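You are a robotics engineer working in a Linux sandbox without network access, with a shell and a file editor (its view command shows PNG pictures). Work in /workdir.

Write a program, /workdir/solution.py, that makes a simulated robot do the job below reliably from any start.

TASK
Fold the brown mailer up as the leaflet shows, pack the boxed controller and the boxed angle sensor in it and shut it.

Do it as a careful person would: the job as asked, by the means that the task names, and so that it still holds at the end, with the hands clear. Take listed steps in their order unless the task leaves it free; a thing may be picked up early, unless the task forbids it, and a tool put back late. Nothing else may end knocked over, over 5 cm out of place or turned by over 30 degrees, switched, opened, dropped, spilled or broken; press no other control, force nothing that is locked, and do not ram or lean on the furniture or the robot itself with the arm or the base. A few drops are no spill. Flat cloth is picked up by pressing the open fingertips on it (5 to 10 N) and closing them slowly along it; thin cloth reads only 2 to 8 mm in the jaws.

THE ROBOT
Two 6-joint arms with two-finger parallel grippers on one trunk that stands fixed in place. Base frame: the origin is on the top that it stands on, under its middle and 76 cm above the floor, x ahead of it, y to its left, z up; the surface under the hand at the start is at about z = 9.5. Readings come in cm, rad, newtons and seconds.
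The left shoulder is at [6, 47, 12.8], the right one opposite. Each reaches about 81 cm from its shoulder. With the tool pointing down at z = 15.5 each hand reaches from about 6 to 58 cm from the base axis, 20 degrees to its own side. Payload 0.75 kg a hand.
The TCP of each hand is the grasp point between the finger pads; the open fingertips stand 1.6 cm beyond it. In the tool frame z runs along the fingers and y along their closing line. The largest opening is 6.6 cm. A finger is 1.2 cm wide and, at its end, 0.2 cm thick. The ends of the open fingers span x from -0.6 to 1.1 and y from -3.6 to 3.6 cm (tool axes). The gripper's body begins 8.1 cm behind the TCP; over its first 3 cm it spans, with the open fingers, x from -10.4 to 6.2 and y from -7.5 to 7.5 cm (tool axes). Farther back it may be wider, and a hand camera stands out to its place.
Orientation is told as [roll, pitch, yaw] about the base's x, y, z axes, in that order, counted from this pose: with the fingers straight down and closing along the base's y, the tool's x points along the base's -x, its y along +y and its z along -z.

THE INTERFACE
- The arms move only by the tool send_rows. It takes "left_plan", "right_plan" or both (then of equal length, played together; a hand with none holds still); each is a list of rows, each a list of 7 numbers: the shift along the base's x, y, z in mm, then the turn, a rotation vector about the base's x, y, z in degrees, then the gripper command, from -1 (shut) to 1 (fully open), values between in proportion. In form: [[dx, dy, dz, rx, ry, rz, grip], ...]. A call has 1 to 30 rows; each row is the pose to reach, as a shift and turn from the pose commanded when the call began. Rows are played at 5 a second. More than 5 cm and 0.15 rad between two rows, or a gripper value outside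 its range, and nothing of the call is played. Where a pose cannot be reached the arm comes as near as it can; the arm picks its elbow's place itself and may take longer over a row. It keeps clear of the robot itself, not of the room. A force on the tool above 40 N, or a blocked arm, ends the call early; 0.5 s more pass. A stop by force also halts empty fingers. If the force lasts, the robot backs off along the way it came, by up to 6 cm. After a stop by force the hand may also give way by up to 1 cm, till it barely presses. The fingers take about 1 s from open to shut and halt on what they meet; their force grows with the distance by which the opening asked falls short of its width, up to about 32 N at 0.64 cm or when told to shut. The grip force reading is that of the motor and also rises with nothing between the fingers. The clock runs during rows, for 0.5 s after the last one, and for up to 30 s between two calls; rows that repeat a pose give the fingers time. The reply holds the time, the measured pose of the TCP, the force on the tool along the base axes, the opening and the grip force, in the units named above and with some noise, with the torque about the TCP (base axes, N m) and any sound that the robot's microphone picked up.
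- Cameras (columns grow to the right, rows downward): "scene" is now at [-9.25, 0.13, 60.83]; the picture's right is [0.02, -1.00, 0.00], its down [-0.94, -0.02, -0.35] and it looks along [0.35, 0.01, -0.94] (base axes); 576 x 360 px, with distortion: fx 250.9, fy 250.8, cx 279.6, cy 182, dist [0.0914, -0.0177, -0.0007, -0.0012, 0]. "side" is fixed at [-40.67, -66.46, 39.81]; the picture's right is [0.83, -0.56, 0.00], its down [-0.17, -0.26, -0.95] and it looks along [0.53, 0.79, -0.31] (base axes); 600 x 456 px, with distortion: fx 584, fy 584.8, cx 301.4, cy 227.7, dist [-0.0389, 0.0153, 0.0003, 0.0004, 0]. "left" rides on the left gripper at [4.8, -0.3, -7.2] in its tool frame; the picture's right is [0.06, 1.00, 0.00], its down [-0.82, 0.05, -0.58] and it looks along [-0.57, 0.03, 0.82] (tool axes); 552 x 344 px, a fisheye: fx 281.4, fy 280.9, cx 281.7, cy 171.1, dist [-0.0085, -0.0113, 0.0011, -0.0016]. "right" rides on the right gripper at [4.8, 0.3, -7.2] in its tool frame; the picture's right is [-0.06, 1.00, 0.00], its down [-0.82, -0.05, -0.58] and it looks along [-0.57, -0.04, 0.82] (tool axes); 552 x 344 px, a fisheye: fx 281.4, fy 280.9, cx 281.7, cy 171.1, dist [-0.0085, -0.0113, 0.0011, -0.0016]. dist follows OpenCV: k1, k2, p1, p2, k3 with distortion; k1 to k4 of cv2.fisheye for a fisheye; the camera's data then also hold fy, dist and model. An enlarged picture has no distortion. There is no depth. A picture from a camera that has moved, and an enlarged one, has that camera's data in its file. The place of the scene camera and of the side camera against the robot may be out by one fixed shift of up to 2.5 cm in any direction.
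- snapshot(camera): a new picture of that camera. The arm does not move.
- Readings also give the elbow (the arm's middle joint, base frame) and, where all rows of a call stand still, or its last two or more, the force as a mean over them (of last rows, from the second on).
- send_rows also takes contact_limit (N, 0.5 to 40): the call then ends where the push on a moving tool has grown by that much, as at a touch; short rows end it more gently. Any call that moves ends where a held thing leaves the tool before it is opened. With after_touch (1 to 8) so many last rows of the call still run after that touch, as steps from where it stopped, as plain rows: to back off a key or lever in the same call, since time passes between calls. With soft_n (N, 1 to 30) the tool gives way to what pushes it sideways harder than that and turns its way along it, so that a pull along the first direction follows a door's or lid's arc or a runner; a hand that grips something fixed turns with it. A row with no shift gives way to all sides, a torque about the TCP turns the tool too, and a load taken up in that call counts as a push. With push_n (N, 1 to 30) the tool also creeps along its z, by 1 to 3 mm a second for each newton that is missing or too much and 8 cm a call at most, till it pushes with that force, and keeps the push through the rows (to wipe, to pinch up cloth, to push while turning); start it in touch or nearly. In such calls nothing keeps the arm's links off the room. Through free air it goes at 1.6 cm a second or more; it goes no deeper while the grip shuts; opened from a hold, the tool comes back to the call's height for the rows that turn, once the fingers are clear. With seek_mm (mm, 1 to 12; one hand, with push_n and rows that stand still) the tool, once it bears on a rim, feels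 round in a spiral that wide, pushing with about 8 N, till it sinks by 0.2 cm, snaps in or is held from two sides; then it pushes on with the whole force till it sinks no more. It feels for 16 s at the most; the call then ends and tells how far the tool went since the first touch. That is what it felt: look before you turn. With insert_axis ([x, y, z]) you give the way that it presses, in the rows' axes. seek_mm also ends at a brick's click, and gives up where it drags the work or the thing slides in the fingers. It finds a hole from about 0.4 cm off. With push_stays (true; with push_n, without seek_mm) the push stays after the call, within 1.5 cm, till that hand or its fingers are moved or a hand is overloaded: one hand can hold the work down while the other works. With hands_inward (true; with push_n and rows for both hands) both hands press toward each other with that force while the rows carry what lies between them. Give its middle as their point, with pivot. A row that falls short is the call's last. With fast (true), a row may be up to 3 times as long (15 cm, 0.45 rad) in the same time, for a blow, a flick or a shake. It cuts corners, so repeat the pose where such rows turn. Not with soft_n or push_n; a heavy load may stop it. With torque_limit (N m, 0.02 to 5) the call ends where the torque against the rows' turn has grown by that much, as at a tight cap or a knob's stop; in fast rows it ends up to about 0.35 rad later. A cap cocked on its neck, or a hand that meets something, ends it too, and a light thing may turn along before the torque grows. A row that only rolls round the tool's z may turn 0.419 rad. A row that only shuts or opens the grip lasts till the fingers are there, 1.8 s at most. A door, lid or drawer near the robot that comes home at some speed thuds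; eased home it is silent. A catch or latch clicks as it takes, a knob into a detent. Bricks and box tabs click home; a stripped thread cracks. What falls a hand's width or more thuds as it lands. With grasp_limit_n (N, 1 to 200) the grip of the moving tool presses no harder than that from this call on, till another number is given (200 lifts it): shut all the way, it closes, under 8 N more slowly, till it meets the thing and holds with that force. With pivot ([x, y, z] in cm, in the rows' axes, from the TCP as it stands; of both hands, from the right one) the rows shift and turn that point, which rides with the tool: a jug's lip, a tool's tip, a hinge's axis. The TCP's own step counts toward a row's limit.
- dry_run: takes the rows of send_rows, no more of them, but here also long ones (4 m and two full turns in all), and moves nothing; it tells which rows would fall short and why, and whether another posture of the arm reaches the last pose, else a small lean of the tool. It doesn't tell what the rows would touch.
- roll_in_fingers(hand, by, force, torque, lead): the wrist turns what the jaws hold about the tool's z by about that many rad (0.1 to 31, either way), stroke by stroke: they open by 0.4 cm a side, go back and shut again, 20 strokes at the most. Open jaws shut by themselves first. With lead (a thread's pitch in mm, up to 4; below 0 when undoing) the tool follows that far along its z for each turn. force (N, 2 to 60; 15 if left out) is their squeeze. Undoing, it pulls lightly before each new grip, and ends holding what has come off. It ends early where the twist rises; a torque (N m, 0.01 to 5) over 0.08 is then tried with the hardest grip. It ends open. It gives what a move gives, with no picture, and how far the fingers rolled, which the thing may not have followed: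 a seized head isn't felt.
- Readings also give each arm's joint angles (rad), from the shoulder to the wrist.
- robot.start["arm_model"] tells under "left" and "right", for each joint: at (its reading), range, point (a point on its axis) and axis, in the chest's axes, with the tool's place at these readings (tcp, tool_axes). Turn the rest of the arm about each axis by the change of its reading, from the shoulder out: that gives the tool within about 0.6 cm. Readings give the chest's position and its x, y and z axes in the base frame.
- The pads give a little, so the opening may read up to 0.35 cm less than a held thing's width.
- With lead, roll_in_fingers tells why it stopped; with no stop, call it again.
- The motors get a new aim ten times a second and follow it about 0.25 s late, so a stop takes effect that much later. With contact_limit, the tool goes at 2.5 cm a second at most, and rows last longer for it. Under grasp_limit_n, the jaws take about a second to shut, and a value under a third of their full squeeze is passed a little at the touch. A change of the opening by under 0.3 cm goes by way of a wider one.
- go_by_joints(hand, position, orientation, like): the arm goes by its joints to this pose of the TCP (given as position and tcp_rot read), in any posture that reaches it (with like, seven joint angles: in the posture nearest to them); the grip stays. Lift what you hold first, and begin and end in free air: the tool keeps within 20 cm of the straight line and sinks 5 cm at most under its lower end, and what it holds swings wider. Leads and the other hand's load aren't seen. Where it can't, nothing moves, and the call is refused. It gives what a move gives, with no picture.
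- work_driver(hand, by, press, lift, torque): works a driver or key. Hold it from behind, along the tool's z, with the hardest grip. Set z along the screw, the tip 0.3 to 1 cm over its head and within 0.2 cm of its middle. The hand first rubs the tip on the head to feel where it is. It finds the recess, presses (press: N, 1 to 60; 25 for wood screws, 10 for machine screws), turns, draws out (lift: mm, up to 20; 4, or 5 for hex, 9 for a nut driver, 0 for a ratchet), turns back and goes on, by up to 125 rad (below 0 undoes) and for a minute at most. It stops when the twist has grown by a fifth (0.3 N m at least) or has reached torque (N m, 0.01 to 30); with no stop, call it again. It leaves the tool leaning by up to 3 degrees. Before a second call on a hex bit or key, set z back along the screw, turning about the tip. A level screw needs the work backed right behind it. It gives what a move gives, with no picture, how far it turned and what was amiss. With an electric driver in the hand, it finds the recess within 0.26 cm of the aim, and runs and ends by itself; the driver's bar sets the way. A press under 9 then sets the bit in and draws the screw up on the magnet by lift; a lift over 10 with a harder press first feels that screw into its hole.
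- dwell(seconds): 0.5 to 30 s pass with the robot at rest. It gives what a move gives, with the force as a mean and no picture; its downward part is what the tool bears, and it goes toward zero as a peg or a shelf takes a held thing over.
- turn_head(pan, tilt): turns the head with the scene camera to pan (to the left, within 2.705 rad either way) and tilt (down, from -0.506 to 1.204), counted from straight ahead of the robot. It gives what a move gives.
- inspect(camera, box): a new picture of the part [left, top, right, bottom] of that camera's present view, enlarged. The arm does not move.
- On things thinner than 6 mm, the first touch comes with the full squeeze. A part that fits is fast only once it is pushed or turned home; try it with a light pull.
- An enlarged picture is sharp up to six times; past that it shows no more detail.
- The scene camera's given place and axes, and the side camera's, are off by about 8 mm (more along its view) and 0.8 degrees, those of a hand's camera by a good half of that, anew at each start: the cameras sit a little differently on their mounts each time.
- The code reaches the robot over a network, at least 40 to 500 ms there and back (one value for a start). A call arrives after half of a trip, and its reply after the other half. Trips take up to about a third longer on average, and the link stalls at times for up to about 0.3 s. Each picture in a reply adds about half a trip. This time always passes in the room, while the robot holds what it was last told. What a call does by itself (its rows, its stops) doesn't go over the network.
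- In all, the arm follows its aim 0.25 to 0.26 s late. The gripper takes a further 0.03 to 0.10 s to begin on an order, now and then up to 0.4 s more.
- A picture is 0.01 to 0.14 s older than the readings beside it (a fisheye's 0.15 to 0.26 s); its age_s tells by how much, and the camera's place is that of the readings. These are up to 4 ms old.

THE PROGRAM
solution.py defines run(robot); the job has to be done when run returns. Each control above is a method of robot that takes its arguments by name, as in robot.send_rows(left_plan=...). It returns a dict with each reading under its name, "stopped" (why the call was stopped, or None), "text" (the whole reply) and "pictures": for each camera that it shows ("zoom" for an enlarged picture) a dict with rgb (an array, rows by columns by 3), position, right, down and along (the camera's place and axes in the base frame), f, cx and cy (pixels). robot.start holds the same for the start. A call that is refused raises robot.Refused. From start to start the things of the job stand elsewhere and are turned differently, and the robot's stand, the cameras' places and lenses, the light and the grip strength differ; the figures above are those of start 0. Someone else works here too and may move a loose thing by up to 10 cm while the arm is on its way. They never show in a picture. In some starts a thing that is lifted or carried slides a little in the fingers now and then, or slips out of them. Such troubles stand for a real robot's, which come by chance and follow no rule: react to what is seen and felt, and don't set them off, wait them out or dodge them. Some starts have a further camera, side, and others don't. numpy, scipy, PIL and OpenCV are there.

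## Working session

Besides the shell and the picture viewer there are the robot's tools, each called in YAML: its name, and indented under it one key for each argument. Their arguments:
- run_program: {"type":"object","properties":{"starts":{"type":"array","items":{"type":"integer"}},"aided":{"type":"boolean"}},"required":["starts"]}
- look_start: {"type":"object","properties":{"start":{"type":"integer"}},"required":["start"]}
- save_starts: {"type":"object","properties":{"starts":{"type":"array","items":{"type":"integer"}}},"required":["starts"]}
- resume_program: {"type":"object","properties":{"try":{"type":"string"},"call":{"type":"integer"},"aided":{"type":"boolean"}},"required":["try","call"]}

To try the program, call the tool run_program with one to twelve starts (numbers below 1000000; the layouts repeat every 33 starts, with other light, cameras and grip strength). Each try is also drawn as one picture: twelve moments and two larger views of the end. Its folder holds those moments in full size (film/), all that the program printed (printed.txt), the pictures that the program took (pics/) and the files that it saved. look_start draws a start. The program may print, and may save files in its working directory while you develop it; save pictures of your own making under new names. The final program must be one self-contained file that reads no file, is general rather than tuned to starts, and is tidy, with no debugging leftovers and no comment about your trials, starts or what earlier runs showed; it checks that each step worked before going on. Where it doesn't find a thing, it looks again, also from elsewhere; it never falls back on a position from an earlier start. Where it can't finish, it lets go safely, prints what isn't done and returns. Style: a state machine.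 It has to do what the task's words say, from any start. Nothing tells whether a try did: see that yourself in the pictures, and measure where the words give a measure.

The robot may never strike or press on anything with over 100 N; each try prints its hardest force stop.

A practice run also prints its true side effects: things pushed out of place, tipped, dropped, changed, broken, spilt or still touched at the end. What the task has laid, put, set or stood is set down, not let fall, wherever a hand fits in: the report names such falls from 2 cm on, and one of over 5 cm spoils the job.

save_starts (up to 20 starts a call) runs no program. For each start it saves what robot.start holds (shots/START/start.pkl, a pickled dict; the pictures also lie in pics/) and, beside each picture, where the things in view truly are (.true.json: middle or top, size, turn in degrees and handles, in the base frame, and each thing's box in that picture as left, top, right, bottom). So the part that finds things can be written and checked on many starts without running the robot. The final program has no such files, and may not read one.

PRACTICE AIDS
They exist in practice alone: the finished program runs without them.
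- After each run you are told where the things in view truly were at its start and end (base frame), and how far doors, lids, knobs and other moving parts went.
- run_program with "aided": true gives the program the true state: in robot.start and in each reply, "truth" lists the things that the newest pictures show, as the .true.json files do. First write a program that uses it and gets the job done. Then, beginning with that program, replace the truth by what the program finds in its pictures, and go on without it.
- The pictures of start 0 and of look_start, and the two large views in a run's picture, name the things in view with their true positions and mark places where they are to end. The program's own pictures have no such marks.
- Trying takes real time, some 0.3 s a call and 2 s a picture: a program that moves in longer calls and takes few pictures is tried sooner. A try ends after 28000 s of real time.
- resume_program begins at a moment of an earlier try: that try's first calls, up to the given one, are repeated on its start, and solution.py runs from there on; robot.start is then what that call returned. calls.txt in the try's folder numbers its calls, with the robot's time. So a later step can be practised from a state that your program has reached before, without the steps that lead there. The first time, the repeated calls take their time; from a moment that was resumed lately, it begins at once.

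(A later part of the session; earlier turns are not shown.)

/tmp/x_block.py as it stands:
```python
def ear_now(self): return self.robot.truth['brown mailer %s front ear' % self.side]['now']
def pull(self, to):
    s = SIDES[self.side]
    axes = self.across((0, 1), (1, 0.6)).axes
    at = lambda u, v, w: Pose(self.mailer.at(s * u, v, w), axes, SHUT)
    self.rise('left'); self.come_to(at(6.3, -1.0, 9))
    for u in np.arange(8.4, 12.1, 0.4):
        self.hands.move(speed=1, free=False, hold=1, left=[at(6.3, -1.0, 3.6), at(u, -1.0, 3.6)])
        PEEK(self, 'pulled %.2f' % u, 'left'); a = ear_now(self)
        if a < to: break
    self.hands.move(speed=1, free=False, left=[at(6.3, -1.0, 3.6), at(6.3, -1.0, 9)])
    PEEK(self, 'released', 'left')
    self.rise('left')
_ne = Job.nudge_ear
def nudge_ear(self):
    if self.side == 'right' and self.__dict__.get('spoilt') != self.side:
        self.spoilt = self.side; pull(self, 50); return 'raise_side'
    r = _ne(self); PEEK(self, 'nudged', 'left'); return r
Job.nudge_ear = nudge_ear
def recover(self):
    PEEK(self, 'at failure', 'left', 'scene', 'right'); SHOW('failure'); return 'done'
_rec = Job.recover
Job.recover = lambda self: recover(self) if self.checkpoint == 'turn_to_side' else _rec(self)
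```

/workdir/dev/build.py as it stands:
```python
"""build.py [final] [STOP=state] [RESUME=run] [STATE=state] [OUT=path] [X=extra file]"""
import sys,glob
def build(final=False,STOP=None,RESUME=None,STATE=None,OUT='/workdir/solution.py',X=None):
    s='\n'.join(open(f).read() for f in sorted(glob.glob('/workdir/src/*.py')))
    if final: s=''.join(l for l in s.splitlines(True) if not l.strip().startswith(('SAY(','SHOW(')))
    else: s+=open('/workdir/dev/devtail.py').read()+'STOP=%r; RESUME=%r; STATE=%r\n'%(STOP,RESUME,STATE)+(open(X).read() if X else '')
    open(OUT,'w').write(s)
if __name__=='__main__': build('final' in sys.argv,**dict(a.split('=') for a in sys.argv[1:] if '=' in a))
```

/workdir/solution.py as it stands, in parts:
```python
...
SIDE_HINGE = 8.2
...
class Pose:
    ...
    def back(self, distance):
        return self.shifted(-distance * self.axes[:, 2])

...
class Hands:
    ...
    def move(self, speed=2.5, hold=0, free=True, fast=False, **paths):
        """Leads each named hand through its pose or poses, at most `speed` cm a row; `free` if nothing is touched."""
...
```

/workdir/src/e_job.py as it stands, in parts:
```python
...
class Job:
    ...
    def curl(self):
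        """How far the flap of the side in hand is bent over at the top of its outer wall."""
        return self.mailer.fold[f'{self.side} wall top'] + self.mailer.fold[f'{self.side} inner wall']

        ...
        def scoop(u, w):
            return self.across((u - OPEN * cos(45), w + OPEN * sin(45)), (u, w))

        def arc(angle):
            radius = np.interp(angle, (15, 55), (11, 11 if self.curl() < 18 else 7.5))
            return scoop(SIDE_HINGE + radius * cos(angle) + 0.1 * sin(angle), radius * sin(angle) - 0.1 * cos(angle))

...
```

run_program:
  starts: [156,131,107]
  aided: true

```text
start 156: the program ran to its end; ended at 460 s after 247 calls; force stops 0; side effects: mailer left side is still touched; mailer left inner is still touched; picture: runs/110_start156/film.png
truly, at the start (base frame, cm): brown mailer middle [7.1, 28.1, 0.1], turned -103.0 degrees; boxed controller middle [14.3, -19.5, 1.4], turned 169.0 degrees; brown mailer inside top [7.5, 28.0, 0.3], turned -103.0 degrees; boxed angle sensor middle [15.9, -10.9, 1.4], turned 169.0 degrees; red battery lead middle [34.3, 5.0, 12.0]; red crocodile clip middle [40.9, 2.2, 20.3], turned -85.0 degrees; red motor switch middle [28.8, -11.0, 11.8], turned to 12.0 degrees (shut -12.0, open 12.0); black switch box middle [28.8, -11.0, 10.5], turned -90.0 degrees; lead battery middle [44.3, 1.9, 14.9], turned -85.0 degrees; black battery lead middle [40.1, -12.7, 13.5]; grey usb plug middle [47.6, -9.5, 11.7], turned 75.0 degrees; loose-ended white wire middle [40.4, -17.4, 12.0]; mailer leaflet middle [48.4, 43.1, 13.3], turned -92.0 degrees; thin red wire middle [42.2, -17.9, 11.8]; yellow lamp wire middle [49.4, -11.8, 13.5]; blue controller board middle [46.9, -14.5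, 14.4], turned 57.0 degrees
truly, at the end (base frame, cm): brown mailer middle [9.8, 10.3, 0.2], turned 153.0 degrees; boxed controller middle [14.3, -19.5, 1.4], turned 169.0 degrees; brown mailer inside top [9.6, 9.9, 0.3], turned 153.0 degrees; boxed angle sensor middle [15.9, -10.9, 1.4], turned 169.0 degrees; brown mailer left front ear middle [18.2, 9.5, 3.5], turned to 89.7 degrees (shut 90.0, open 0.0); brown mailer left wall top middle [16.7, 6.7, 6.6], turned to 83.7 degrees (shut 90.0, open 0.0); brown mailer left inner wall middle [16.5, 6.8, 3.6], turned to 96.7 degrees (shut 90.0, open 0.0); brown mailer left outer wall middle [17.0, 6.5, 3.5], turned to 90.2 degrees (shut 90.0, open 0.0); brown mailer left back ear middle [15.4, 3.9, 3.5], turned to 89.7 degrees (shut 90.0, open 0.0); brown mailer right inner wall middle [-3.6, 17.2, 6.0], turned to 1.4 degrees (shut 90.0, open 0.0); brown mailer front wall middle [12.2, 15.0, 3.3], turned to 82.3 degrees (shut 90.0, open 0.0); brown mailer left lid wing middle [15.3, 0.4, 11.2], turned to 1.2 degrees (shut 90.0, open 0.0); brown mailer right wall top middle [-2.7, 16.7, 2.9], turned to 47.5 degrees (shut 90.0, open 0.0); brown mailer right lid wing middle [-1.7, 9.1, 11.0], turned to 0.6 degrees (shut 90.0, open 0.0); brown mailer back wall middle [7.3, 5.6, 3.3], turned to 82.6 degrees (shut 90.0, open 0.0); brown mailer lid middle [6.8, 4.7, 11.1], turned to 0.1 degrees (shut 90.0, open 0.0)
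truly, parts that move: red motor switch turns from -12 (shut) to 12 (open) degrees: 12 at the start, 12 to 12 on the way, 12 at the end; brown mailer right lid wing turns from 90 (shut) to 0 (open) degrees: 0 at the start, 0 to 1.1 on the way, 0.6 at the end; brown mailer right back ear turns from 90 (shut) to 0 (open) degrees: 0 at the start, -54.4 to 161.4 on the way, 83.8 at the end; brown mailer right inner wall turns from 90 (shut) to 0 (open) degrees: -0 at the start, -2.2 to 10.4 on the way, 1.4 at the end; brown mailer back wall turns from 90 (shut) to 0 (open) degrees: -0 at the start, -0.1 to 158.8 on the way, 82.6 at the end; brown mailer left back ear turns from 90 (shut) to 0 (open) degrees: 0 at the start, -54.4 to 155.9 on the way, 89.7 at the end; brown mailer lid turns from 90 (shut) to 0 (open) degrees: -0 at the start, -0.9 to 8.9 on the way, 0.1 at the end; brown mailer left lid wing turns from 90 (shut) to 0 (open) degrees: 0 at the start, 0 to 1.4 on the way, 1.2 at the end
raise_side: the right outer wall stays at 25 degrees

start 131: the program ran to its end; ended at 458 s after 241 calls; force stops 0; side effects: mailer right inner is still touched; picture: runs/110_start131/film.png
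truly, at the start (base frame, cm): brown mailer middle [6.8, 23.8, 0.1], turned -120.0 degrees; boxed controller middle [3.8, -26.1, 1.4], turned -178.0 degrees; brown mailer inside top [7.1, 23.6, 0.3], turned -120.0 degrees; boxed angle sensor middle [3.5, -17.4, 1.4], turned -178.0 degrees; white motor wire middle [43.4, -46.7, 12.9]; yellow motor wire middle [43.8, -47.4, 12.4]; black sensor wire middle [46.6, -51.9, 15.7]; white sensor cable middle [36.1, -49.7, 11.2]; motor rig middle [45.3, -36.4, 20.3], turned -90.0 degrees; black crocodile clip middle [36.7, -39.5, 12.6], turned -90.0 degrees; wire-frame motor driver middle [42.6, -41.3, 11.4], turned -90.0 degrees; black crocodile clip middle [39.6, -37.1, 13.3], turned -90.0 degrees; black test lead middle [31.9, -44.3, 11.1]; yellow pointer middle [38.7, -34.0, 14.1], turned to 97.0 degrees (shut 0.0, open 140.0); long rod middle [46.8, -52.4, 32.3], turned to 97.0 degrees (shut 0.0, open 97.0); tyre dial middle [39.0, -33.7, 11.9], turned -90.0 degrees
truly, at the end (base frame, cm): brown mailer middle [16.1, 6.5, 0.1], turned 150.0 degrees; boxed controller middle [3.8, -26.1, 1.4], turned -178.0 degrees; brown mailer inside top [15.9, 6.2, 0.3], turned 150.0 degrees; boxed angle sensor middle [3.5, -17.4, 1.4], turned -178.0 degrees; brown mailer right inner wall middle [4.9, 13.1, 4.9], turned to 2.1 degrees (shut 90.0, open 0.0); brown mailer right wall top middle [3.8, 13.7, 1.8], turned to 96.0 degrees (shut 90.0, open 0.0); brown mailer right outer wall middle [6.4, 12.2, 0.8], turned to 13.2 degrees (shut 90.0, open 0.0); brown mailer right front ear middle [10.5, 13.5, 3.3], turned to 77.1 degrees (shut 90.0, open 0.0); brown mailer right back ear middle [7.5, 7.9, 3.3], turned to 84.1 degrees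 (shut 90.0, open 0.0); brown mailer right lid wing middle [4.7, 6.0, 11.0], turned to 0.5 degrees (shut 90.0, open 0.0); brown mailer back wall middle [13.4, 2.0, 3.2], turned to 83.4 degrees (shut 90.0, open 0.0); brown mailer front wall middle [18.8, 11.0, 3.2], turned to 82.6 degrees (shut 90.0, open 0.0); brown mailer lid middle [13.0, 1.1, 11.0], turned to -1.0 degrees (shut 90.0, open 0.0); brown mailer tuck flap middle [12.5, 0.3, 18.5], turned to 0.2 degrees (shut 90.0, open 0.0); red motor switch middle [28.8, -21.0, 11.8], turned to 12.0 degrees (shut -12.0, open 12.0); brown mailer left lid wing middle [21.2, -3.6, 11.0], turned to 1.1 degrees (shut 90.0, open 0.0)
truly, parts that move: yellow pointer turns from 0 (shut) to 140 (open) degrees: 97 at the start, 97 to 97 on the way, 97 at the end; long rod turns from 0 (shut) to 97 (open) degrees: 97 at the start, 97 to 97 on the way, 97 at the end; red motor switch turns from -12 (shut) to 12 (open) degrees: 12 at the start, 12 to 12 on the way, 12 at the end; brown mailer left back ear turns from 90 (shut) to 0 (open) degrees: 0 at the start, -49.4 to 155.4 on the way, 90.1 at the end; brown mailer left outer wall turns from 90 (shut) to 0 (open) degrees: -0 at the start, -0.2 to 91.1 on the way, 89.5 at the end; brown mailer left wall top turns from 90 (shut) to 0 (open) degrees: -0 at the start, -0.5 to 95.9 on the way, 83.9 at the end; brown mailer left lid wing turns from 90 (shut) to 0 (open) degrees: 0 at the start, 0 to 1.4 on the way, 1.1 at the end; brown mailer left inner wall turns from 90 (shut) to 0 (open) degrees: -0 at the start, -0 to 102.8 on the way, 95.4 at the end
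lock_side: the right wall is not doubled

start 107: the program ran to its end; ended at 487 s after 245 calls; force stops 0; side effects: mailer right inner is still touched; picture: runs/110_start107/film.png
truly, at the start (base frame, cm): brown mailer middle [6.8, 16.0, 0.1], turned -124.0 degrees; boxed controller middle [11.3, -20.4, 1.4], turned 13.0 degrees; brown mailer inside top [7.1, 15.7, 0.3], turned -124.0 degrees; boxed angle sensor middle [13.2, -28.9, 1.4], turned 13.0 degrees; red crocodile clip middle [40.9, -7.8, 20.3], turned -85.0 degrees; red battery lead middle [34.3, -5.0, 12.0]; red motor switch middle [28.8, -21.0, 11.8], turned to 12.0 degrees (shut -12.0, open 12.0); black switch box middle [28.8, -21.0, 10.5], turned -90.0 degrees; black battery lead middle [40.1, -22.7, 13.5]; lead battery middle [44.3, -8.1, 14.9], turned -85.0 degrees; loose-ended white wire middle [40.4, -27.4, 12.0]; grey usb plug middle [47.6, -19.4, 11.7], turned 75.0 degrees; thin red wire middle [42.2, -27.9, 11.8]; blue controller board middle [46.9, -24.5, 14.4], turned 57.0 degrees; yellow lamp wire middle [49.4, -21.8, 13.5]; long blue wire middle [43.6, -30.7, 12.2]
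truly, at the end (base frame, cm): brown mailer middle [17.1, 5.5, 0.1], turned 146.0 degrees; boxed controller middle [11.3, -20.4, 1.4], turned 13.0 degrees; brown mailer inside top [16.9, 5.2, 0.3], turned 146.0 degrees; boxed angle sensor middle [13.2, -28.9, 1.4], turned 13.0 degrees; brown mailer right inner wall middle [5.9, 13.2, 5.4], turned to 1.7 degrees (shut 90.0, open 0.0); brown mailer right wall top middle [5.4, 13.5, 2.2], turned to 81.8 degrees (shut 90.0, open 0.0); brown mailer right outer wall middle [7.8, 11.8, 1.0], turned to 16.1 degrees (shut 90.0, open 0.0); brown mailer right back ear middle [8.6, 7.5, 3.3], turned to 83.1 degrees (shut 90.0, open 0.0); brown mailer right front ear middle [12.0, 12.7, 3.3], turned to 80.6 degrees (shut 90.0, open 0.0); brown mailer right lid wing middle [5.8, 5.8, 11.1], turned to 0.4 degrees (shut 90.0, open 0.0); brown mailer back wall middle [14.2, 1.2, 3.2], turned to 83.7 degrees (shut 90.0, open 0.0); brown mailer front wall middle [20.1, 9.8, 3.2], turned to 83.2 degrees (shut 90.0, open 0.0); brown mailer tuck flap middle [13.2, -0.2, 18.5], turned to 0.6 degrees (shut 90.0, open 0.0); brown mailer lid middle [13.7, 0.5, 11.1], turned to 0.1 degrees (shut 90.0, open 0.0); red motor switch middle [28.8, -21.0, 11.8], turned to 12.0 degrees (shut -12.0, open 12.0); brown mailer left lid wing middle [21.6, -4.9, 11.1], turned to 1.2 degrees (shut 90.0, open 0.0)
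truly, parts that move: red motor switch turns from -12 (shut) to 12 (open) degrees: 12 at the start, 12 to 12 on the way, 12 at the end; brown mailer left lid wing turns from 90 (shut) to 0 (open) degrees: 0 at the start, 0 to 1.5 on the way, 1.2 at the end; brown mailer lid turns from 90 (shut) to 0 (open) degrees: -0 at the start, -1.7 to 10 on the way, 0.1 at the end; brown mailer tuck flap turns from 90 (shut) to 0 (open) degrees: -0 at the start, -0 to 3.8 on the way, 0.6 at the end; brown mailer left back ear turns from 90 (shut) to 0 (open) degrees: 0 at the start, -48.8 to 156.4 on the way, 89.4 at the end; brown mailer left inner wall turns from 90 (shut) to 0 (open) degrees: -0 at the start, -0 to 103.1 on the way, 94.4 at the end; brown mailer left wall top turns from 90 (shut) to 0 (open) degrees: -0 at the start, -0.5 to 95.3 on the way, 84.9 at the end; brown mailer left outer wall turns from 90 (shut) to 0 (open) degrees: -0 at the start, -0.2 to 91.1 on the way, 89.6 at the end
lock_side: the right wall is not doubled
```

```bash
cd /workdir; for s in 156 131 107; do echo == $s; awk '/released/{p=1} p' runs/110_start$s/log.txt | grep -vE " (up|bear|hold|ear|nudged|pressed|squeezed|dragged) [lr] tip|pulled|STATE (fold_ear|straighten|turn_to|hold_for)" | sed -E 's/ at \[.*tilt [0-9]+//; s/ L(FE|BE|OW|WT|IW) [0-9\/]+//g' | cut -c1-150; done
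```

```text
== 156
381 #197   PEEK released ([9.9, 10.3, 0.6], 152.0, 2) BW 83 RBE 83 FW 87 RFE 61
383 #198 STATE raise_side
403 #210   look 346 0.87 FW 82/82 BW 84/83 RFE 82 RBE 82 ROW 5 RWT 16/27 RIW 11/-1
405 #211 STATE nudge_ear
415 #217   PEEK nudged ([9.6, 10.4, 0.2], 153.0, 0) RBE 83 ROW 4 FW 82 RWT 27 RFE 79
415 #217 STATE raise_side
431 #227   look 368 0.86 FW 82/82 BW 84/83 RFE 82 RBE 82 ROW 25 RWT 26/45 RIW 19/1
433 #228 STATE nudge_ear
443 #234   PEEK nudged ([9.7, 10.3, 0.1], 153.0, 0) RBE 83 ROW 15 FW 82 RWT 35 RFE 79
443 #234 STATE raise_side
459 #244   look 345 0.88 FW 82/82 BW 83/83 RFE 82 RBE 82 ROW 25 RWT 29/48 RIW 21/1
459 #244 FAILED raise_side the right outer wall stays at 25 degrees
459 #244 STATE recover
459 #247   PEEK at failure ([9.8, 10.3, 0.2], 153.0, 1) BW 83 FW 82 RWT 48
459 #247   failure l tip [-4.67 18.57 11.13] err [-0.01 -0.03 -0.01] rot [-0.21  0.03  0.03] F [-0.1  0.1 -3.2] w 6.6
459 #247   failure r tip [18.29  8.66  3.96] err [0.09 0.32 1.31] rot [0.82 1.17 0.04] F [-0.7 -5.6 -0.2] w 0.68
459 #247 END done cpu 546
== 131
385 #197   PEEK released ([10.3, 10.4, 0.8], 152.0, 1) FW 88 RBE 84 RFE 59
387 #198 STATE raise_side
407 #210   look 348 0.88 FW 82/83 BW 85/83 RFE 82 RBE 82 RWT 15/28 RIW 11/-1
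410 #211 STATE nudge_ear
420 #217   PEEK nudged ([10.2, 10.3, 0.2], 152.0, 0) FW 83 RBE 84 RFE 77 RWT 28
420 #217 STATE raise_side
436 #227   look 335 0.86 FW 82/83 BW 84/83 RFE 82 RBE 82 ROW 26/26 RWT 26/46 RIW 23/1
436 #227 STATE roll_side
456 #237 STATE lock_side
457 #238 FAILED lock_side the right wall is not doubled
457 #238 STATE recover
457 #241   PEEK at failure ([16.1, 6.5, 0.1], 150.0, 0) BW 83 FW 83 RBE 84 ROW 13 RFE 77 RWT 96
457 #241   failure l tip [ 2.61 14.24  2.81] err [-0.07  0.03 -0.11] rot [0.32 0.34 0.26] F [ 1.5 -2.9 -1.8] w 0.57
457 #241   failure r tip [ 14.13 -16.73  23.22] err [0.13 0.27 1.22] rot [ 1.57  0.19 -0.16] F [-0.1  4.1  1.4] w 6.59
457 #241 END done cpu 546
== 107
411 #201   PEEK released ([10.9, 10.4, 0.5], 151.0, 2) FW 88 RFE 62 RBE 83
412 #202 STATE raise_side
434 #214   look 340 0.87 FW 83/83 BW 85/84 RFE 82 RBE 82 RWT 15/26 RIW 12/-1
436 #215 STATE nudge_ear
447 #221   PEEK nudged ([10.8, 10.4, 0.2], 152.0, 1) FW 83 RFE 81 RBE 83 RWT 26
447 #221 STATE raise_side
463 #231   look 338 0.86 FW 83/83 BW 85/84 RFE 82 RBE 82 ROW 27 RWT 25/44 RIW 22/1
463 #231 STATE roll_side
485 #241 STATE lock_side
486 #242 FAILED lock_side the right wall is not doubled
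486 #242 STATE recover
486 #245   PEEK at failure ([17.1, 5.5, 0.1], 146.0, 0) FW 83 BW 84 ROW 16 RFE 81 RBE 83 RWT 82
486 #245   failure l tip [ 3.   14.01  2.9 ] err [-0.15  0.02 -0.02] rot [0.08 0.28 0.09] F [ 0.2 -2.9 -0.3] w 0.5
486 #245   failure r tip [ 14.35 -16.71  23.01] err [0.35 0.29 1.01] rot [ 1.49 -0.37 -0.01] F [ 1.6  1.9 -0.1] w 6.61
486 #245 END done cpu 573
```

```bash
cd /workdir && python3 - <<'E'
import sys; sys.path.insert(0,'dev'); from ed import Ed
e=Ed('src/e_job.py')
e('''        A flap that is already bent reaches less far, so the finger then takes a tighter arc."""
''','''        A flap that is already bent would only bend further, so the finger then goes under the outer wall itself."""
        radius, last = (11, 103) if self.curl() < 18 else (5.3, 93)

''')
e('''            radius = np.interp(angle, (15, 55), (11, 11 if self.curl() < 18 else 7.5))
''','')
e('''        self.hands.move(speed=1.5, free=False, left=[scoop(19.3, 0.9), scoop(19.1, 2.2)])
''','''        under = SIDE_HINGE + radius
        self.hands.move(speed=1.5, free=False, left=[scoop(under + 0.1, 0.9), scoop(under - 0.1, 0.2 * radius)])
''')
e("[arc(angle) for angle in np.r_[15:104:8]]","[arc(angle) for angle in np.linspace(15, last, 12)]")
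e('''        self.hands.move(speed=2, free=False, left=[arc(angle) for angle in np.r_[85:34:-10]] + [arc(35).back(5)])
''','''        easing = [arc(angle) for angle in np.r_[85:34:-10]]
        self.hands.move(speed=2, free=False, left=easing + [arc(35).back(16 - radius)])
''')
E
python3 dev/build.py X=/tmp/x_block.py STOP=turn_to_pack && python3 -m py_compile solution.py
```

```text
(no output)
```

run_program:
  starts: [156,131,107]
  aided: true

```text
start 156: the program ran to its end; ended at 465 s after 251 calls; force stops 0; side effects: none; picture: runs/111_start156/film.png
truly, at the start (base frame, cm): brown mailer middle [7.1, 28.1, 0.1], turned -103.0 degrees; boxed controller middle [14.3, -19.5, 1.4], turned 169.0 degrees; brown mailer inside top [7.5, 28.0, 0.3], turned -103.0 degrees; boxed angle sensor middle [15.9, -10.9, 1.4], turned 169.0 degrees; red battery lead middle [34.3, 5.0, 12.0]; red crocodile clip middle [40.9, 2.2, 20.3], turned -85.0 degrees; red motor switch middle [28.8, -11.0, 11.8], turned to 12.0 degrees (shut -12.0, open 12.0); black switch box middle [28.8, -11.0, 10.5], turned -90.0 degrees; lead battery middle [44.3, 1.9, 14.9], turned -85.0 degrees; black battery lead middle [40.1, -12.7, 13.5]; grey usb plug middle [47.6, -9.5, 11.7], turned 75.0 degrees; loose-ended white wire middle [40.4, -17.4, 12.0]; mailer leaflet middle [48.4, 43.1, 13.3], turned -92.0 degrees; thin red wire middle [42.2, -17.9, 11.8]; yellow lamp wire middle [49.4, -11.8, 13.5]; blue controller board middle [46.9, -14.5, 14.4], turned 57.0 degrees
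truly, at the end (base frame, cm): brown mailer middle [10.2, 10.3, 0.1], turned 154.0 degrees; boxed controller middle [14.3, -19.5, 1.4], turned 169.0 degrees; brown mailer inside top [10.1, 9.9, 0.3], turned 154.0 degrees; boxed angle sensor middle [15.9, -10.9, 1.4], turned 169.0 degrees; brown mailer tuck flap middle [7.3, 4.2, 18.5], turned to 0.6 degrees (shut 90.0, open 0.0); brown mailer right lid wing middle [-0.9, 9.1, 11.1], turned to 0.6 degrees (shut 90.0, open 0.0); brown mailer lid middle [7.6, 4.9, 11.1], turned to -0.1 degrees (shut 90.0, open 0.0); brown mailer right wall top middle [3.1, 13.8, 6.4], turned to 89.6 degrees (shut 90.0, open 0.0); red motor switch middle [28.8, -11.0, 11.8], turned to 12.0 degrees (shut -12.0, open 12.0); black switch box middle [28.8, -11.0, 10.5], turned -90.0 degrees; brown mailer left lid wing middle [16.2, 0.7, 11.1], turned to 0.9 degrees (shut 90.0, open 0.0); brown mailer right front ear middle [4.5, 16.6, 3.3], turned to 89.3 degrees (shut 90.0, open 0.0); red supply lead middle [30.0, -25.0, 10.1]; brown mailer right inner wall middle [3.4, 13.6, 3.3], turned to 89.8 degrees (shut 90.0, open 0.0); brown mailer right outer wall middle [2.9, 13.9, 3.3], turned to 89.5 degrees (shut 90.0, open 0.0); brown mailer right back ear middle [1.8, 11.0, 3.3], turned to 89.4 degrees (shut 90.0, open 0.0)
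truly, parts that move: red motor switch turns from -12 (shut) to 12 (open) degrees: 12 at the start, 12 to 12 on the way, 12 at the end; brown mailer right lid wing turns from 90 (shut) to 0 (open) degrees: 0 at the start, 0 to 0.9 on the way, 0.6 at the end; brown mailer right back ear turns from 90 (shut) to 0 (open) degrees: 0 at the start, -53.1 to 158.9 on the way, 89.4 at the end; brown mailer right inner wall turns from 90 (shut) to 0 (open) degrees: -0 at the start, -2.4 to 110.5 on the way, 89.8 at the end; brown mailer back wall turns from 90 (shut) to 0 (open) degrees: -0 at the start, -0.1 to 158.6 on the way, 84.1 at the end; brown mailer left back ear turns from 90 (shut) to 0 (open) degrees: 0 at the start, -53.1 to 160.6 on the way, 89.4 at the end; brown mailer lid turns from 90 (shut) to 0 (open) degrees: -0 at the start, -0.9 to 9.4 on the way, -0.1 at the end; brown mailer left lid wing turns from 90 (shut) to 0 (open) degrees: 0 at the start, 0 to 1 on the way, 0.9 at the end

start 131: the program ran to its end; ended at 478 s after 258 calls; force stops 0; side effects: none; picture: runs/111_start131/film.png
truly, at the start (base frame, cm): brown mailer middle [6.8, 23.8, 0.1], turned -120.0 degrees; boxed controller middle [3.8, -26.1, 1.4], turned -178.0 degrees; brown mailer inside top [7.1, 23.6, 0.3], turned -120.0 degrees; boxed angle sensor middle [3.5, -17.4, 1.4], turned -178.0 degrees; white motor wire middle [43.4, -46.7, 12.9]; yellow motor wire middle [43.8, -47.4, 12.4]; black sensor wire middle [46.6, -51.9, 15.7]; white sensor cable middle [36.1, -49.7, 11.2]; motor rig middle [45.3, -36.4, 20.3], turned -90.0 degrees; black crocodile clip middle [36.7, -39.5, 12.6], turned -90.0 degrees; wire-frame motor driver middle [42.6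, -41.3, 11.4], turned -90.0 degrees; black crocodile clip middle [39.6, -37.1, 13.3], turned -90.0 degrees; black test lead middle [31.9, -44.3, 11.1]; yellow pointer middle [38.7, -34.0, 14.1], turned to 97.0 degrees (shut 0.0, open 140.0); long rod middle [46.8, -52.4, 32.3], turned to 97.0 degrees (shut 0.0, open 97.0); tyre dial middle [39.0, -33.7, 11.9], turned -90.0 degrees
truly, at the end (base frame, cm): brown mailer middle [10.5, 9.9, 0.1], turned 153.0 degrees; boxed controller middle [3.8, -26.1, 1.4], turned -178.0 degrees; brown mailer inside top [10.3, 9.5, 0.3], turned 153.0 degrees; boxed angle sensor middle [3.5, -17.4, 1.4], turned -178.0 degrees; brown mailer tuck flap middle [7.4, 3.8, 18.5], turned to 0.6 degrees (shut 90.0, open 0.0); brown mailer right lid wing middle [-0.7, 8.8, 11.1], turned to 0.2 degrees (shut 90.0, open 0.0); red motor switch middle [28.8, -21.0, 11.8], turned to 12.0 degrees (shut -12.0, open 12.0); black switch box middle [28.8, -21.0, 10.5], turned -90.0 degrees; brown mailer lid middle [7.7, 4.5, 11.1], turned to 0.3 degrees (shut 90.0, open 0.0); brown mailer right inner wall middle [2.4, 14.0, 6.4], turned to 64.4 degrees (shut 90.0, open 0.0); brown mailer right wall top middle [-0.2, 15.3, 5.3], turned to 48.5 degrees (shut 90.0, open 0.0); brown mailer left lid wing middle [16.3, 0.2, 11.1], turned to 1.1 degrees (shut 90.0, open 0.0); brown mailer right front ear middle [5.0, 17.4, 3.7], turned to 80.7 degrees (shut 90.0, open 0.0); brown mailer right back ear middle [1.8, 10.8, 3.3], turned to 83.9 degrees (shut 90.0, open 0.0); brown mailer right outer wall middle [1.4, 14.5, 2.6], turned to 51.8 degrees (shut 90.0, open 0.0); brown mailer front wall middle [13.3, 15.4, 2.9], turned to 64.1 degrees (shut 90.0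, open 0.0)
truly, parts that move: yellow pointer turns from 0 (shut) to 140 (open) degrees: 97 at the start, 97 to 97 on the way, 97 at the end; long rod turns from 0 (shut) to 97 (open) degrees: 97 at the start, 97 to 97 on the way, 97 at the end; red motor switch turns from -12 (shut) to 12 (open) degrees: 12 at the start, 12 to 12 on the way, 12 at the end; brown mailer left back ear turns from 90 (shut) to 0 (open) degrees: 0 at the start, -48.1 to 155.4 on the way, 81 at the end; brown mailer left outer wall turns from 90 (shut) to 0 (open) degrees: -0 at the start, -0 to 91.3 on the way, 90.3 at the end; brown mailer left wall top turns from 90 (shut) to 0 (open) degrees: -0 at the start, -0.5 to 94.1 on the way, 50.6 at the end; brown mailer left lid wing turns from 90 (shut) to 0 (open) degrees: 0 at the start, 0 to 1.4 on the way, 1.1 at the end; brown mailer left inner wall turns from 90 (shut) to 0 (open) degrees: -0 at the start, -0 to 110.6 on the way, 61.8 at the end
check_side: the right outer wall stays at 53 degrees

start 107: the program ran to its end; ended at 517 s after 261 calls; force stops 0; side effects: none; picture: runs/111_start107/film.png
truly, at the start (base frame, cm): brown mailer middle [6.8, 16.0, 0.1], turned -124.0 degrees; boxed controller middle [11.3, -20.4, 1.4], turned 13.0 degrees; brown mailer inside top [7.1, 15.7, 0.3], turned -124.0 degrees; boxed angle sensor middle [13.2, -28.9, 1.4], turned 13.0 degrees; red crocodile clip middle [40.9, -7.8, 20.3], turned -85.0 degrees; red battery lead middle [34.3, -5.0, 12.0]; red motor switch middle [28.8, -21.0, 11.8], turned to 12.0 degrees (shut -12.0, open 12.0); black switch box middle [28.8, -21.0, 10.5], turned -90.0 degrees; black battery lead middle [40.1, -22.7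, 13.5]; lead battery middle [44.3, -8.1, 14.9], turned -85.0 degrees; loose-ended white wire middle [40.4, -27.4, 12.0]; grey usb plug middle [47.6, -19.4, 11.7], turned 75.0 degrees; thin red wire middle [42.2, -27.9, 11.8]; blue controller board middle [46.9, -24.5, 14.4], turned 57.0 degrees; yellow lamp wire middle [49.4, -21.8, 13.5]; long blue wire middle [43.6, -30.7, 12.2]
truly, at the end (base frame, cm): brown mailer middle [10.6, 9.9, 0.1], turned 153.0 degrees; boxed controller middle [11.3, -20.4, 1.4], turned 13.0 degrees; brown mailer inside top [10.4, 9.5, 0.3], turned 153.0 degrees; boxed angle sensor middle [13.2, -28.9, 1.4], turned 13.0 degrees; brown mailer tuck flap middle [7.3, 3.6, 18.5], turned to 0.6 degrees (shut 90.0, open 0.0); brown mailer right lid wing middle [-0.7, 8.7, 11.0], turned to 0.4 degrees (shut 90.0, open 0.0); red motor switch middle [28.8, -21.0, 11.8], turned to 12.0 degrees (shut -12.0, open 12.0); black switch box middle [28.8, -21.0, 10.5], turned -90.0 degrees; brown mailer lid middle [7.8, 4.4, 11.0], turned to 0.0 degrees (shut 90.0, open 0.0); brown mailer right wall top middle [3.5, 13.5, 6.4], turned to 88.3 degrees (shut 90.0, open 0.0); brown mailer left lid wing middle [16.2, 0.0, 11.0], turned to 1.2 degrees (shut 90.0, open 0.0); brown mailer right front ear middle [5.0, 16.3, 3.3], turned to 89.3 degrees (shut 90.0, open 0.0); brown mailer right inner wall middle [3.8, 13.4, 3.4], turned to 91.0 degrees (shut 90.0, open 0.0); brown mailer right outer wall middle [3.3, 13.6, 3.3], turned to 89.5 degrees (shut 90.0, open 0.0); brown mailer right back ear middle [2.1, 10.7, 3.3], turned to 89.3 degrees (shut 90.0, open 0.0); brown mailer front wall middle [13.0, 14.6, 3.2], turned to 82.8 degrees (shut 90.0, open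 0.0)
truly, parts that move: red motor switch turns from -12 (shut) to 12 (open) degrees: 12 at the start, 12 to 12 on the way, 12 at the end; brown mailer left lid wing turns from 90 (shut) to 0 (open) degrees: 0 at the start, 0 to 1.4 on the way, 1.2 at the end; brown mailer lid turns from 90 (shut) to 0 (open) degrees: -0 at the start, -1.7 to 9.6 on the way, 0 at the end; brown mailer tuck flap turns from 90 (shut) to 0 (open) degrees: -0 at the start, -0 to 3.8 on the way, 0.6 at the end; brown mailer left back ear turns from 90 (shut) to 0 (open) degrees: 0 at the start, -47.6 to 155.6 on the way, 89.9 at the end; brown mailer left inner wall turns from 90 (shut) to 0 (open) degrees: -0 at the start, -0 to 102.9 on the way, 96 at the end; brown mailer left wall top turns from 90 (shut) to 0 (open) degrees: -0 at the start, -0.5 to 93 on the way, 83.3 at the end; brown mailer left outer wall turns from 90 (shut) to 0 (open) degrees: -0 at the start, -0 to 91.4 on the way, 89.5 at the end
```

```bash
cd /workdir; for s in 156 131 107; do echo == $s; awk '/released/{p=1} p' runs/111_start$s/log.txt | grep -vE " (bear|hold|ear|nudged|pressed|squeezed|dragged) [lr] tip|up r|pulled|STATE (fold_ear|straighten|turn_to|hold_for)" | sed -E 's/ at \[.*tilt [0-9]+//; s/ L(FE|BE|OW|WT|IW) [0-9\/]+//g' | cut -c1-150; done
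```

```text
== 156
378 #200   PEEK released ([10.1, 10.5, 0.6], 152.0, 2) BW 84 RBE 81 FW 87 RFE 63
380 #201 STATE raise_side
397 #210   up l tip [ 7.08 11.57 13.35] err [-0.18 -0.22  0.17] rot [-0.14  0.51 -0.4 ] F [-0.6 -0.1  1.6] w 6.6
400 #213   look 334 0.83 FW 83/83 BW 85/84 RFE 82 RBE 82 RWT 18/30 RIW 13/-1
402 #214 STATE nudge_ear
412 #220   PEEK nudged ([10.0, 10.4, 0.3], 152.0, 1) RBE 81 ROW 4 FW 83 RWT 30 RFE 82
412 #220 STATE raise_side
426 #227   up l tip [ 4.86 12.96  7.7 ] err [-0.33  0.01 -0.03] rot [-0.4   0.74  0.1 ] F [-2.5  0.2 -2.4] w 6.59
428 #230   look 387 0.90 FW 82/83 BW 85/84 RFE 82 RBE 82 ROW 40 RWT 17/23 RIW 5/-1
428 #230 STATE roll_side
450 #240 TEXT ['stopped in row 7 (left hand): the held thing left the tool; the commanded pose is now the measured one']
451 #241 STATE lock_side
456 #244 TEXT ['heard: click']
465 #250 STATE check_side
465 #251   look 213 0.98 FW 82 BW 85 RFE 90/89 RBE 90/89 ROW 91/90 RWT 90/90 RIW 90/90
465 #251 END turn_to_pack cpu 699
== 131
374 #193   PEEK released ([10.6, 10.3, 0.5], 152.0, 2) FW 88 RBE 84 RFE 62
376 #194 STATE raise_side
393 #203   up l tip [ 7.06 11.64 13.31] err [-0.04 -0.19  0.13] rot [-0.13  0.27 -0.22] F [0.2 1.1 0.9] w 6.6
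396 #206   look 339 0.86 FW 82/82 BW 85/84 RFE 82 RBE 82 RWT 18/30 RIW 13/-1
398 #207 STATE nudge_ear
408 #213   PEEK nudged ([10.4, 10.3, 0.2], 152.0, 1) FW 82 RBE 84 ROW 5 RFE 81 RWT 30
408 #213 STATE raise_side
422 #220   up l tip [ 4.83 13.    7.66] err [-0.27 -0.05 -0.07] rot [ 0.13  0.8  -0.1 ] F [-0.5  0.4 -2.1] w 6.6
425 #223   look 380 0.90 FW 81/82 BW 85/84 RFE 82 RBE 82 ROW 41 RWT 17/23 RIW 5/-1
425 #223 STATE roll_side
446 #233 TEXT ['stopped in row 7 (left hand): the held thing left the tool; the commanded pose is now the measured one']
447 #234 STATE lock_side
474 #252 STATE check_side
474 #253   look 143 0.65 FW 63/64 BW 84/84 RFE 90/81 RBE 90/84 ROW 90/52 RWT 90/48 RIW 90/64
474 #253   look 187 0.71 FW 63/64 BW 84/84 RFE 90/81 RBE 90/84 ROW 53/52 RWT 90/48 RIW 90/64
474 #255   look 145 0.66 FW 63/64 BW 84/84 RFE 90/81 RBE 90/84 ROW 90/52 RWT 90/48 RIW 90/64
474 #255   look 187 0.71 FW 63/64 BW 84/84 RFE 90/81 RBE 90/84 ROW 53/52 RWT 90/48 RIW 90/64
474 #255 FAILED check_side the right outer wall stays at 53 degrees
474 #255 STATE recover
474 #258   PEEK at failure ([10.5, 9.9, 0.1], 153.0, 0) FW 64 RBE 84 ROW 52 RFE 81 RWT 48 RIW 64
474 #258   failure l tip [ 4.59 16.85 23.79] err [ 0.05 -0.15 -0.21] rot [0.34 0.39 1.1 ] F [-0.2 -0.7 -3.1] w 0.0
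474 #258   failure r tip [ 13.9  -17.04  21.52] err [-0.1  -0.04 -0.48] rot [-0.   -0.45  0.34] F [0.5 0.4 0.6] w 6.59
474 #258 END done cpu 716
== 107
419 #207   PEEK released ([10.7, 10.4, 0.6], 151.0, 2) FW 87 BW 83 RFE 60 RBE 82
421 #208 STATE raise_side
439 #217   up l tip [ 7.04 11.49 13.42] err [-0.13 -0.31  0.25] rot [-0.53  0.59 -0.04] F [0.8 0.5 0.8] w 6.61
442 #220   look 325 0.85 FW 82/83 BW 84/83 RFE 74 RBE 82 RWT 13/23 RIW 10/-1
445 #221 STATE nudge_ear
456 #227   PEEK nudged ([10.6, 10.3, 0.2], 151.0, 1) FW 83 RFE 77 RBE 82 RWT 23
456 #227 STATE raise_side
470 #234   up l tip [ 4.95 12.83  7.74] err [-0.2  -0.06  0.02] rot [-0.01  0.89 -0.1 ] F [-1.1  0.5 -1.1] w 6.57
473 #237   look 351 0.89 FW 82/83 BW 84/83 RFE 74 RBE 82 ROW 41 RWT 16/21 RIW 5/-0
473 #237 STATE roll_side
496 #247 TEXT ['stopped in row 7 (left hand): the held thing left the tool; the commanded pose is now the measured one']
497 #248 STATE lock_side
506 #254 TEXT ['heard: click']
517 #260 STATE check_side
517 #261   look 217 1.00 FW 82/83 BW 84 RFE 90/89 RBE 90/89 ROW 91/90 RWT 90/88 RIW 90/91
517 #261 END turn_to_pack cpu 790
```

```bash
cd /workdir; grep -E "squeezed|dragged|pressed|click|STATE (lock|check)|LWT" runs/111_start131/log.txt | sed -E 's/ at \[.*tilt [0-9]+//' | cut -c1-170; for s in 156 107; do echo == $s; grep -E "squeezed|dragged|pressed|click" runs/111_start$s/log.txt | cut -c1-150; done
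```

```text
55 #33   dragged l tip [ 1.62 17.08  0.14] err [ 0.21 -0.13  0.19] rot [-0.41 -0.3   0.15] F [3.7 4.8 6.8] w 0.0
265 #134 STATE lock_side
267 #135   squeezed l tip [ 1.39 17.87  3.25] err [-0.06 -0.12  0.33] rot [-0.35  0.16  0.09] F [-0.1 -3.6  0.5] w 0.72
270 #137   dragged l tip [ 1.38 17.93  2.62] err [-0.17 -0.73  1.2 ] rot [-2.12  0.29  0.34] F [ 1.1 -1.4 23. ] w 0.74
275 #140 TEXT ['heard: click']
275 #140   dragged l tip [ 1.36 17.7   2.66] err [-0.19 -0.96  1.24] rot [-2.61  0.25  0.07] F [-0.5 -3.6 19.8] w 0.76
282 #144   pressed l tip [ 1.13 16.59  6.51] err [ 0.01 -0.18  0.56] rot [-0.61  0.05 -0.06] F [ 0.5  0.3 10.8] w 0.0
291 #150 STATE check_side
291 #151   look 221 0.95 FW 87/89 BW 84/84 LFE 90/89 LBE 90/89 LOW 91/90 LWT 90/87 LIW 90/93 RBE -18
295 #154   look 213 0.95 FW 87/89 BW 84/84 LFE 90/89 LBE 90/89 LOW 91/90 LWT 90/87 LIW 90/93 RBE -18
320 #163   look 258 0.96 FW 88/88 BW 85 LFE 90 LBE 90/89 LOW 90 LWT 90 LIW 90 RBE -17
324 #166   look 258 0.96 FW 88/88 BW 85/84 LFE 90/89 LBE 90/89 LOW 90/90 LWT 90/85 LIW 90/95 RBE -17
331 #171   look 233 0.97 FW 88/88 BW 85/84 LFE 90/90 LBE 90/90 LOW 90/90 LWT 90/85 LIW 90/96 RBE -17/-18
347 #179   look 269 0.95 FW 88/88 BW 85 LFE 90/89 LBE 90/89 LOW 90/90 LWT 90/85 LIW 90/96 RFE 82/82 RBE -18/-18
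360 #185   look 266 0.96 FW 88/88 BW 85 LFE 90/89 LBE 90/89 LOW 89/90 LWT 90/85 LIW 90/96 RFE 82/82 RBE 82/84
371 #191   PEEK pulled 8.40 ([10.5, 10.2, 0.5], 152.0, 2) LBE 89 LOW 90 LWT 84 LIW 97 FW 88 LFE 89 RBE 84 RFE 35
374 #193   PEEK released ([10.6, 10.3, 0.5], 152.0, 2) LBE 89 LOW 90 LWT 84 LIW 97 FW 88 LFE 89 RBE 84 RFE 62
396 #206   look 339 0.86 FW 82/82 BW 85/84 LFE 90/89 LBE 90/89 LOW 89/90 LWT 90/80 LIW 90/100 RFE 82 RBE 82 RWT 18/30 RIW 13/-1
408 #213   PEEK nudged ([10.4, 10.3, 0.2], 152.0, 1) LBE 90 LOW 90 LWT 80 LIW 100 FW 82 LFE 90 RBE 84 ROW 5 RFE 81 RWT 30
425 #223   look 380 0.90 FW 81/82 BW 85/84 LFE 90/89 LBE 90/90 LOW 89/90 LWT 90/74 LIW 90/106 RFE 82 RBE 82 ROW 41 RWT 17/23 RIW 5/-1
447 #234 STATE lock_side
448 #235   squeezed l tip [ 3.08 14.    2.84] err [ 0.04 -0.05 -0.08] rot [0.18 0.24 0.3 ] F [ 1.8 -3.1  0.4] w 0.75
451 #237   dragged l tip [ 3.01 13.93  2.59] err [-0.09 -0.79  1.17] rot [-1.77  0.53  0.74] F [-1.3  2.8 22.2] w 0.75
456 #240   dragged l tip [ 3.08 13.79  2.64] err [-0.02 -0.93  1.22] rot [-1.96  0.51  0.85] F [ 0.   0.8 22.4] w 0.72
460 #243   dragged l tip [ 2.95 13.8   2.69] err [-0.15 -0.93  1.27] rot [-1.92  0.71  0.75] F [-1.   3.  23.2] w 0.76
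465 #246   dragged l tip [ 3.04 13.81  2.73] err [-0.06 -0.91  1.31] rot [-2.1   0.58  0.62] F [-1.5  3.  23.2] w 0.73
472 #250   pressed l tip [ 3.41 13.87  6.8 ] err [ 0.02 -0.42  0.85] rot [-1.04  0.8   1.22] F [ 1.1  8.8 23.4] w 0.0
474 #252 STATE check_side
474 #253   look 143 0.65 FW 63/64 BW 84/84 LFE 90 LBE 90 LOW 89 LWT 90 LIW 90 RFE 90/81 RBE 90/84 ROW 90/52 RWT 90/48 RIW 90/64
474 #253   look 187 0.71 FW 63/64 BW 84/84 LFE 90 LBE 90 LOW 89 LWT 90 LIW 90 RFE 90/81 RBE 90/84 ROW 53/52 RWT 90/48 RIW 90/64
474 #255   look 145 0.66 FW 63/64 BW 84/84 LFE 90 LBE 90 LOW 89 LWT 90 LIW 90 RFE 90/81 RBE 90/84 ROW 90/52 RWT 90/48 RIW 90/64
474 #255   look 187 0.71 FW 63/64 BW 84/84 LFE 90 LBE 90 LOW 89 LWT 90 LIW 90 RFE 90/81 RBE 90/84 ROW 53/52 RWT 90/48 RIW 90/64
== 156
54 #33   dragged l tip [ 2.7  20.22  0.2 ] err [ 0.26 -0.03  0.25] rot [-0.08 -0.28  0.06] F [3.1 5.5 6.7] w 0.02
64 #42   dragged l tip [ 2.57 19.99  0.21] err [ 0.17 -0.18  0.26] rot [-0.25 -0.1   0.18] F [2.5 5.2 7.1] w 0.02
276 #145   squeezed l tip [ 1.24 17.43  3.29] err [ 0.22 -0.04  0.37] rot [-0.69 -0.01  0.2 ] F [ 1.4 -2.3  0.2] w 0.74
279 #147 TEXT ['heard: click']
279 #147   dragged l tip [ 1.19 17.44  2.96] err [ 0.06 -0.69  1.55] rot [-2.31  0.11  0.47] F [ 0.4 -0.2 32.6] w 0.75
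286 #151   pressed l tip [ 1.31 16.49  6.44] err [ 0.23 -0.16  0.49] rot [-0.67  0.01 -0.21] F [ 1.2 -0.6  2.2] w 0.02
453 #242   squeezed l tip [ 3.36 13.73  2.9 ] err [ 0.21 -0.11 -0.03] rot [-0.04  0.12  0.76] F [ 1.4 -4.2  2.3] w 0.71
456 #244 TEXT ['heard: click']
456 #244   dragged l tip [ 3.34 13.62  2.73] err [ 0.13 -0.89  1.3 ] rot [-2.1   0.52  1.24] F [-0.3  7.7 28.5] w 0.74
463 #248   pressed l tip [ 3.99 13.48  6.67] err [ 0.23 -0.44  0.72] rot [-1.15  0.16  1.11] F [ 2.8  6.1 19.3] w 0.01
== 107
58 #33   dragged l tip [ 1.48 16.87  0.18] err [ 0.28 -0.2   0.23] rot [-0.62 -0.11 -0.32] F [ 1.5 -3.3  4.4] w 0.0
70 #42   dragged l tip [ 1.45 16.84  0.18] err [ 0.22 -0.29  0.23] rot [-0.43 -0.22  0.07] F [ 2.3 -3.1  4. ] w 0.0
294 #146   squeezed l tip [ 1.74 17.93  2.94] err [0.26 0.06 0.02] rot [ 0.38 -0.59  0.12] F [ 2.2 -2.7  0.5] w 0.75
297 #148 TEXT ['heard: click']
297 #148   dragged l tip [ 1.67 17.97  2.59] err [ 0.09 -0.57  1.17] rot [-1.5  -0.32  0.1 ] F [ 0.1 -1.3 25.8] w 0.74
305 #152   pressed l tip [ 1.65 17.33  6.49] err [0.15 0.04 0.54] rot [-0.54 -0.42 -0.18] F [ 1.8  1.4 16.1] w 0.0
498 #249   squeezed l tip [ 3.42 13.75  2.93] err [ 0.24 -0.21  0.  ] rot [-0.18 -0.3   0.72] F [ 2.2 -3.2  0.5] w 0.7
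501 #251   dragged l tip [ 3.33 13.77  2.63] err [ 0.09 -0.85  1.21] rot [-2.    0.26  0.83] F [-1.5  5.3 22.2] w 0.76
506 #254 TEXT ['heard: click']
506 #254   dragged l tip [ 3.39 13.59  2.71] err [ 0.15 -1.04  1.29] rot [-2.32  0.25  1.03] F [-0.6  3.7 27.3] w 0.73
514 #258   pressed l tip [ 4.35 13.57  6.07] err [ 0.36 -0.2   0.12] rot [-0.31 -0.18  1.28] F [ 0.8 -1.1  3.9] w 0.0
```

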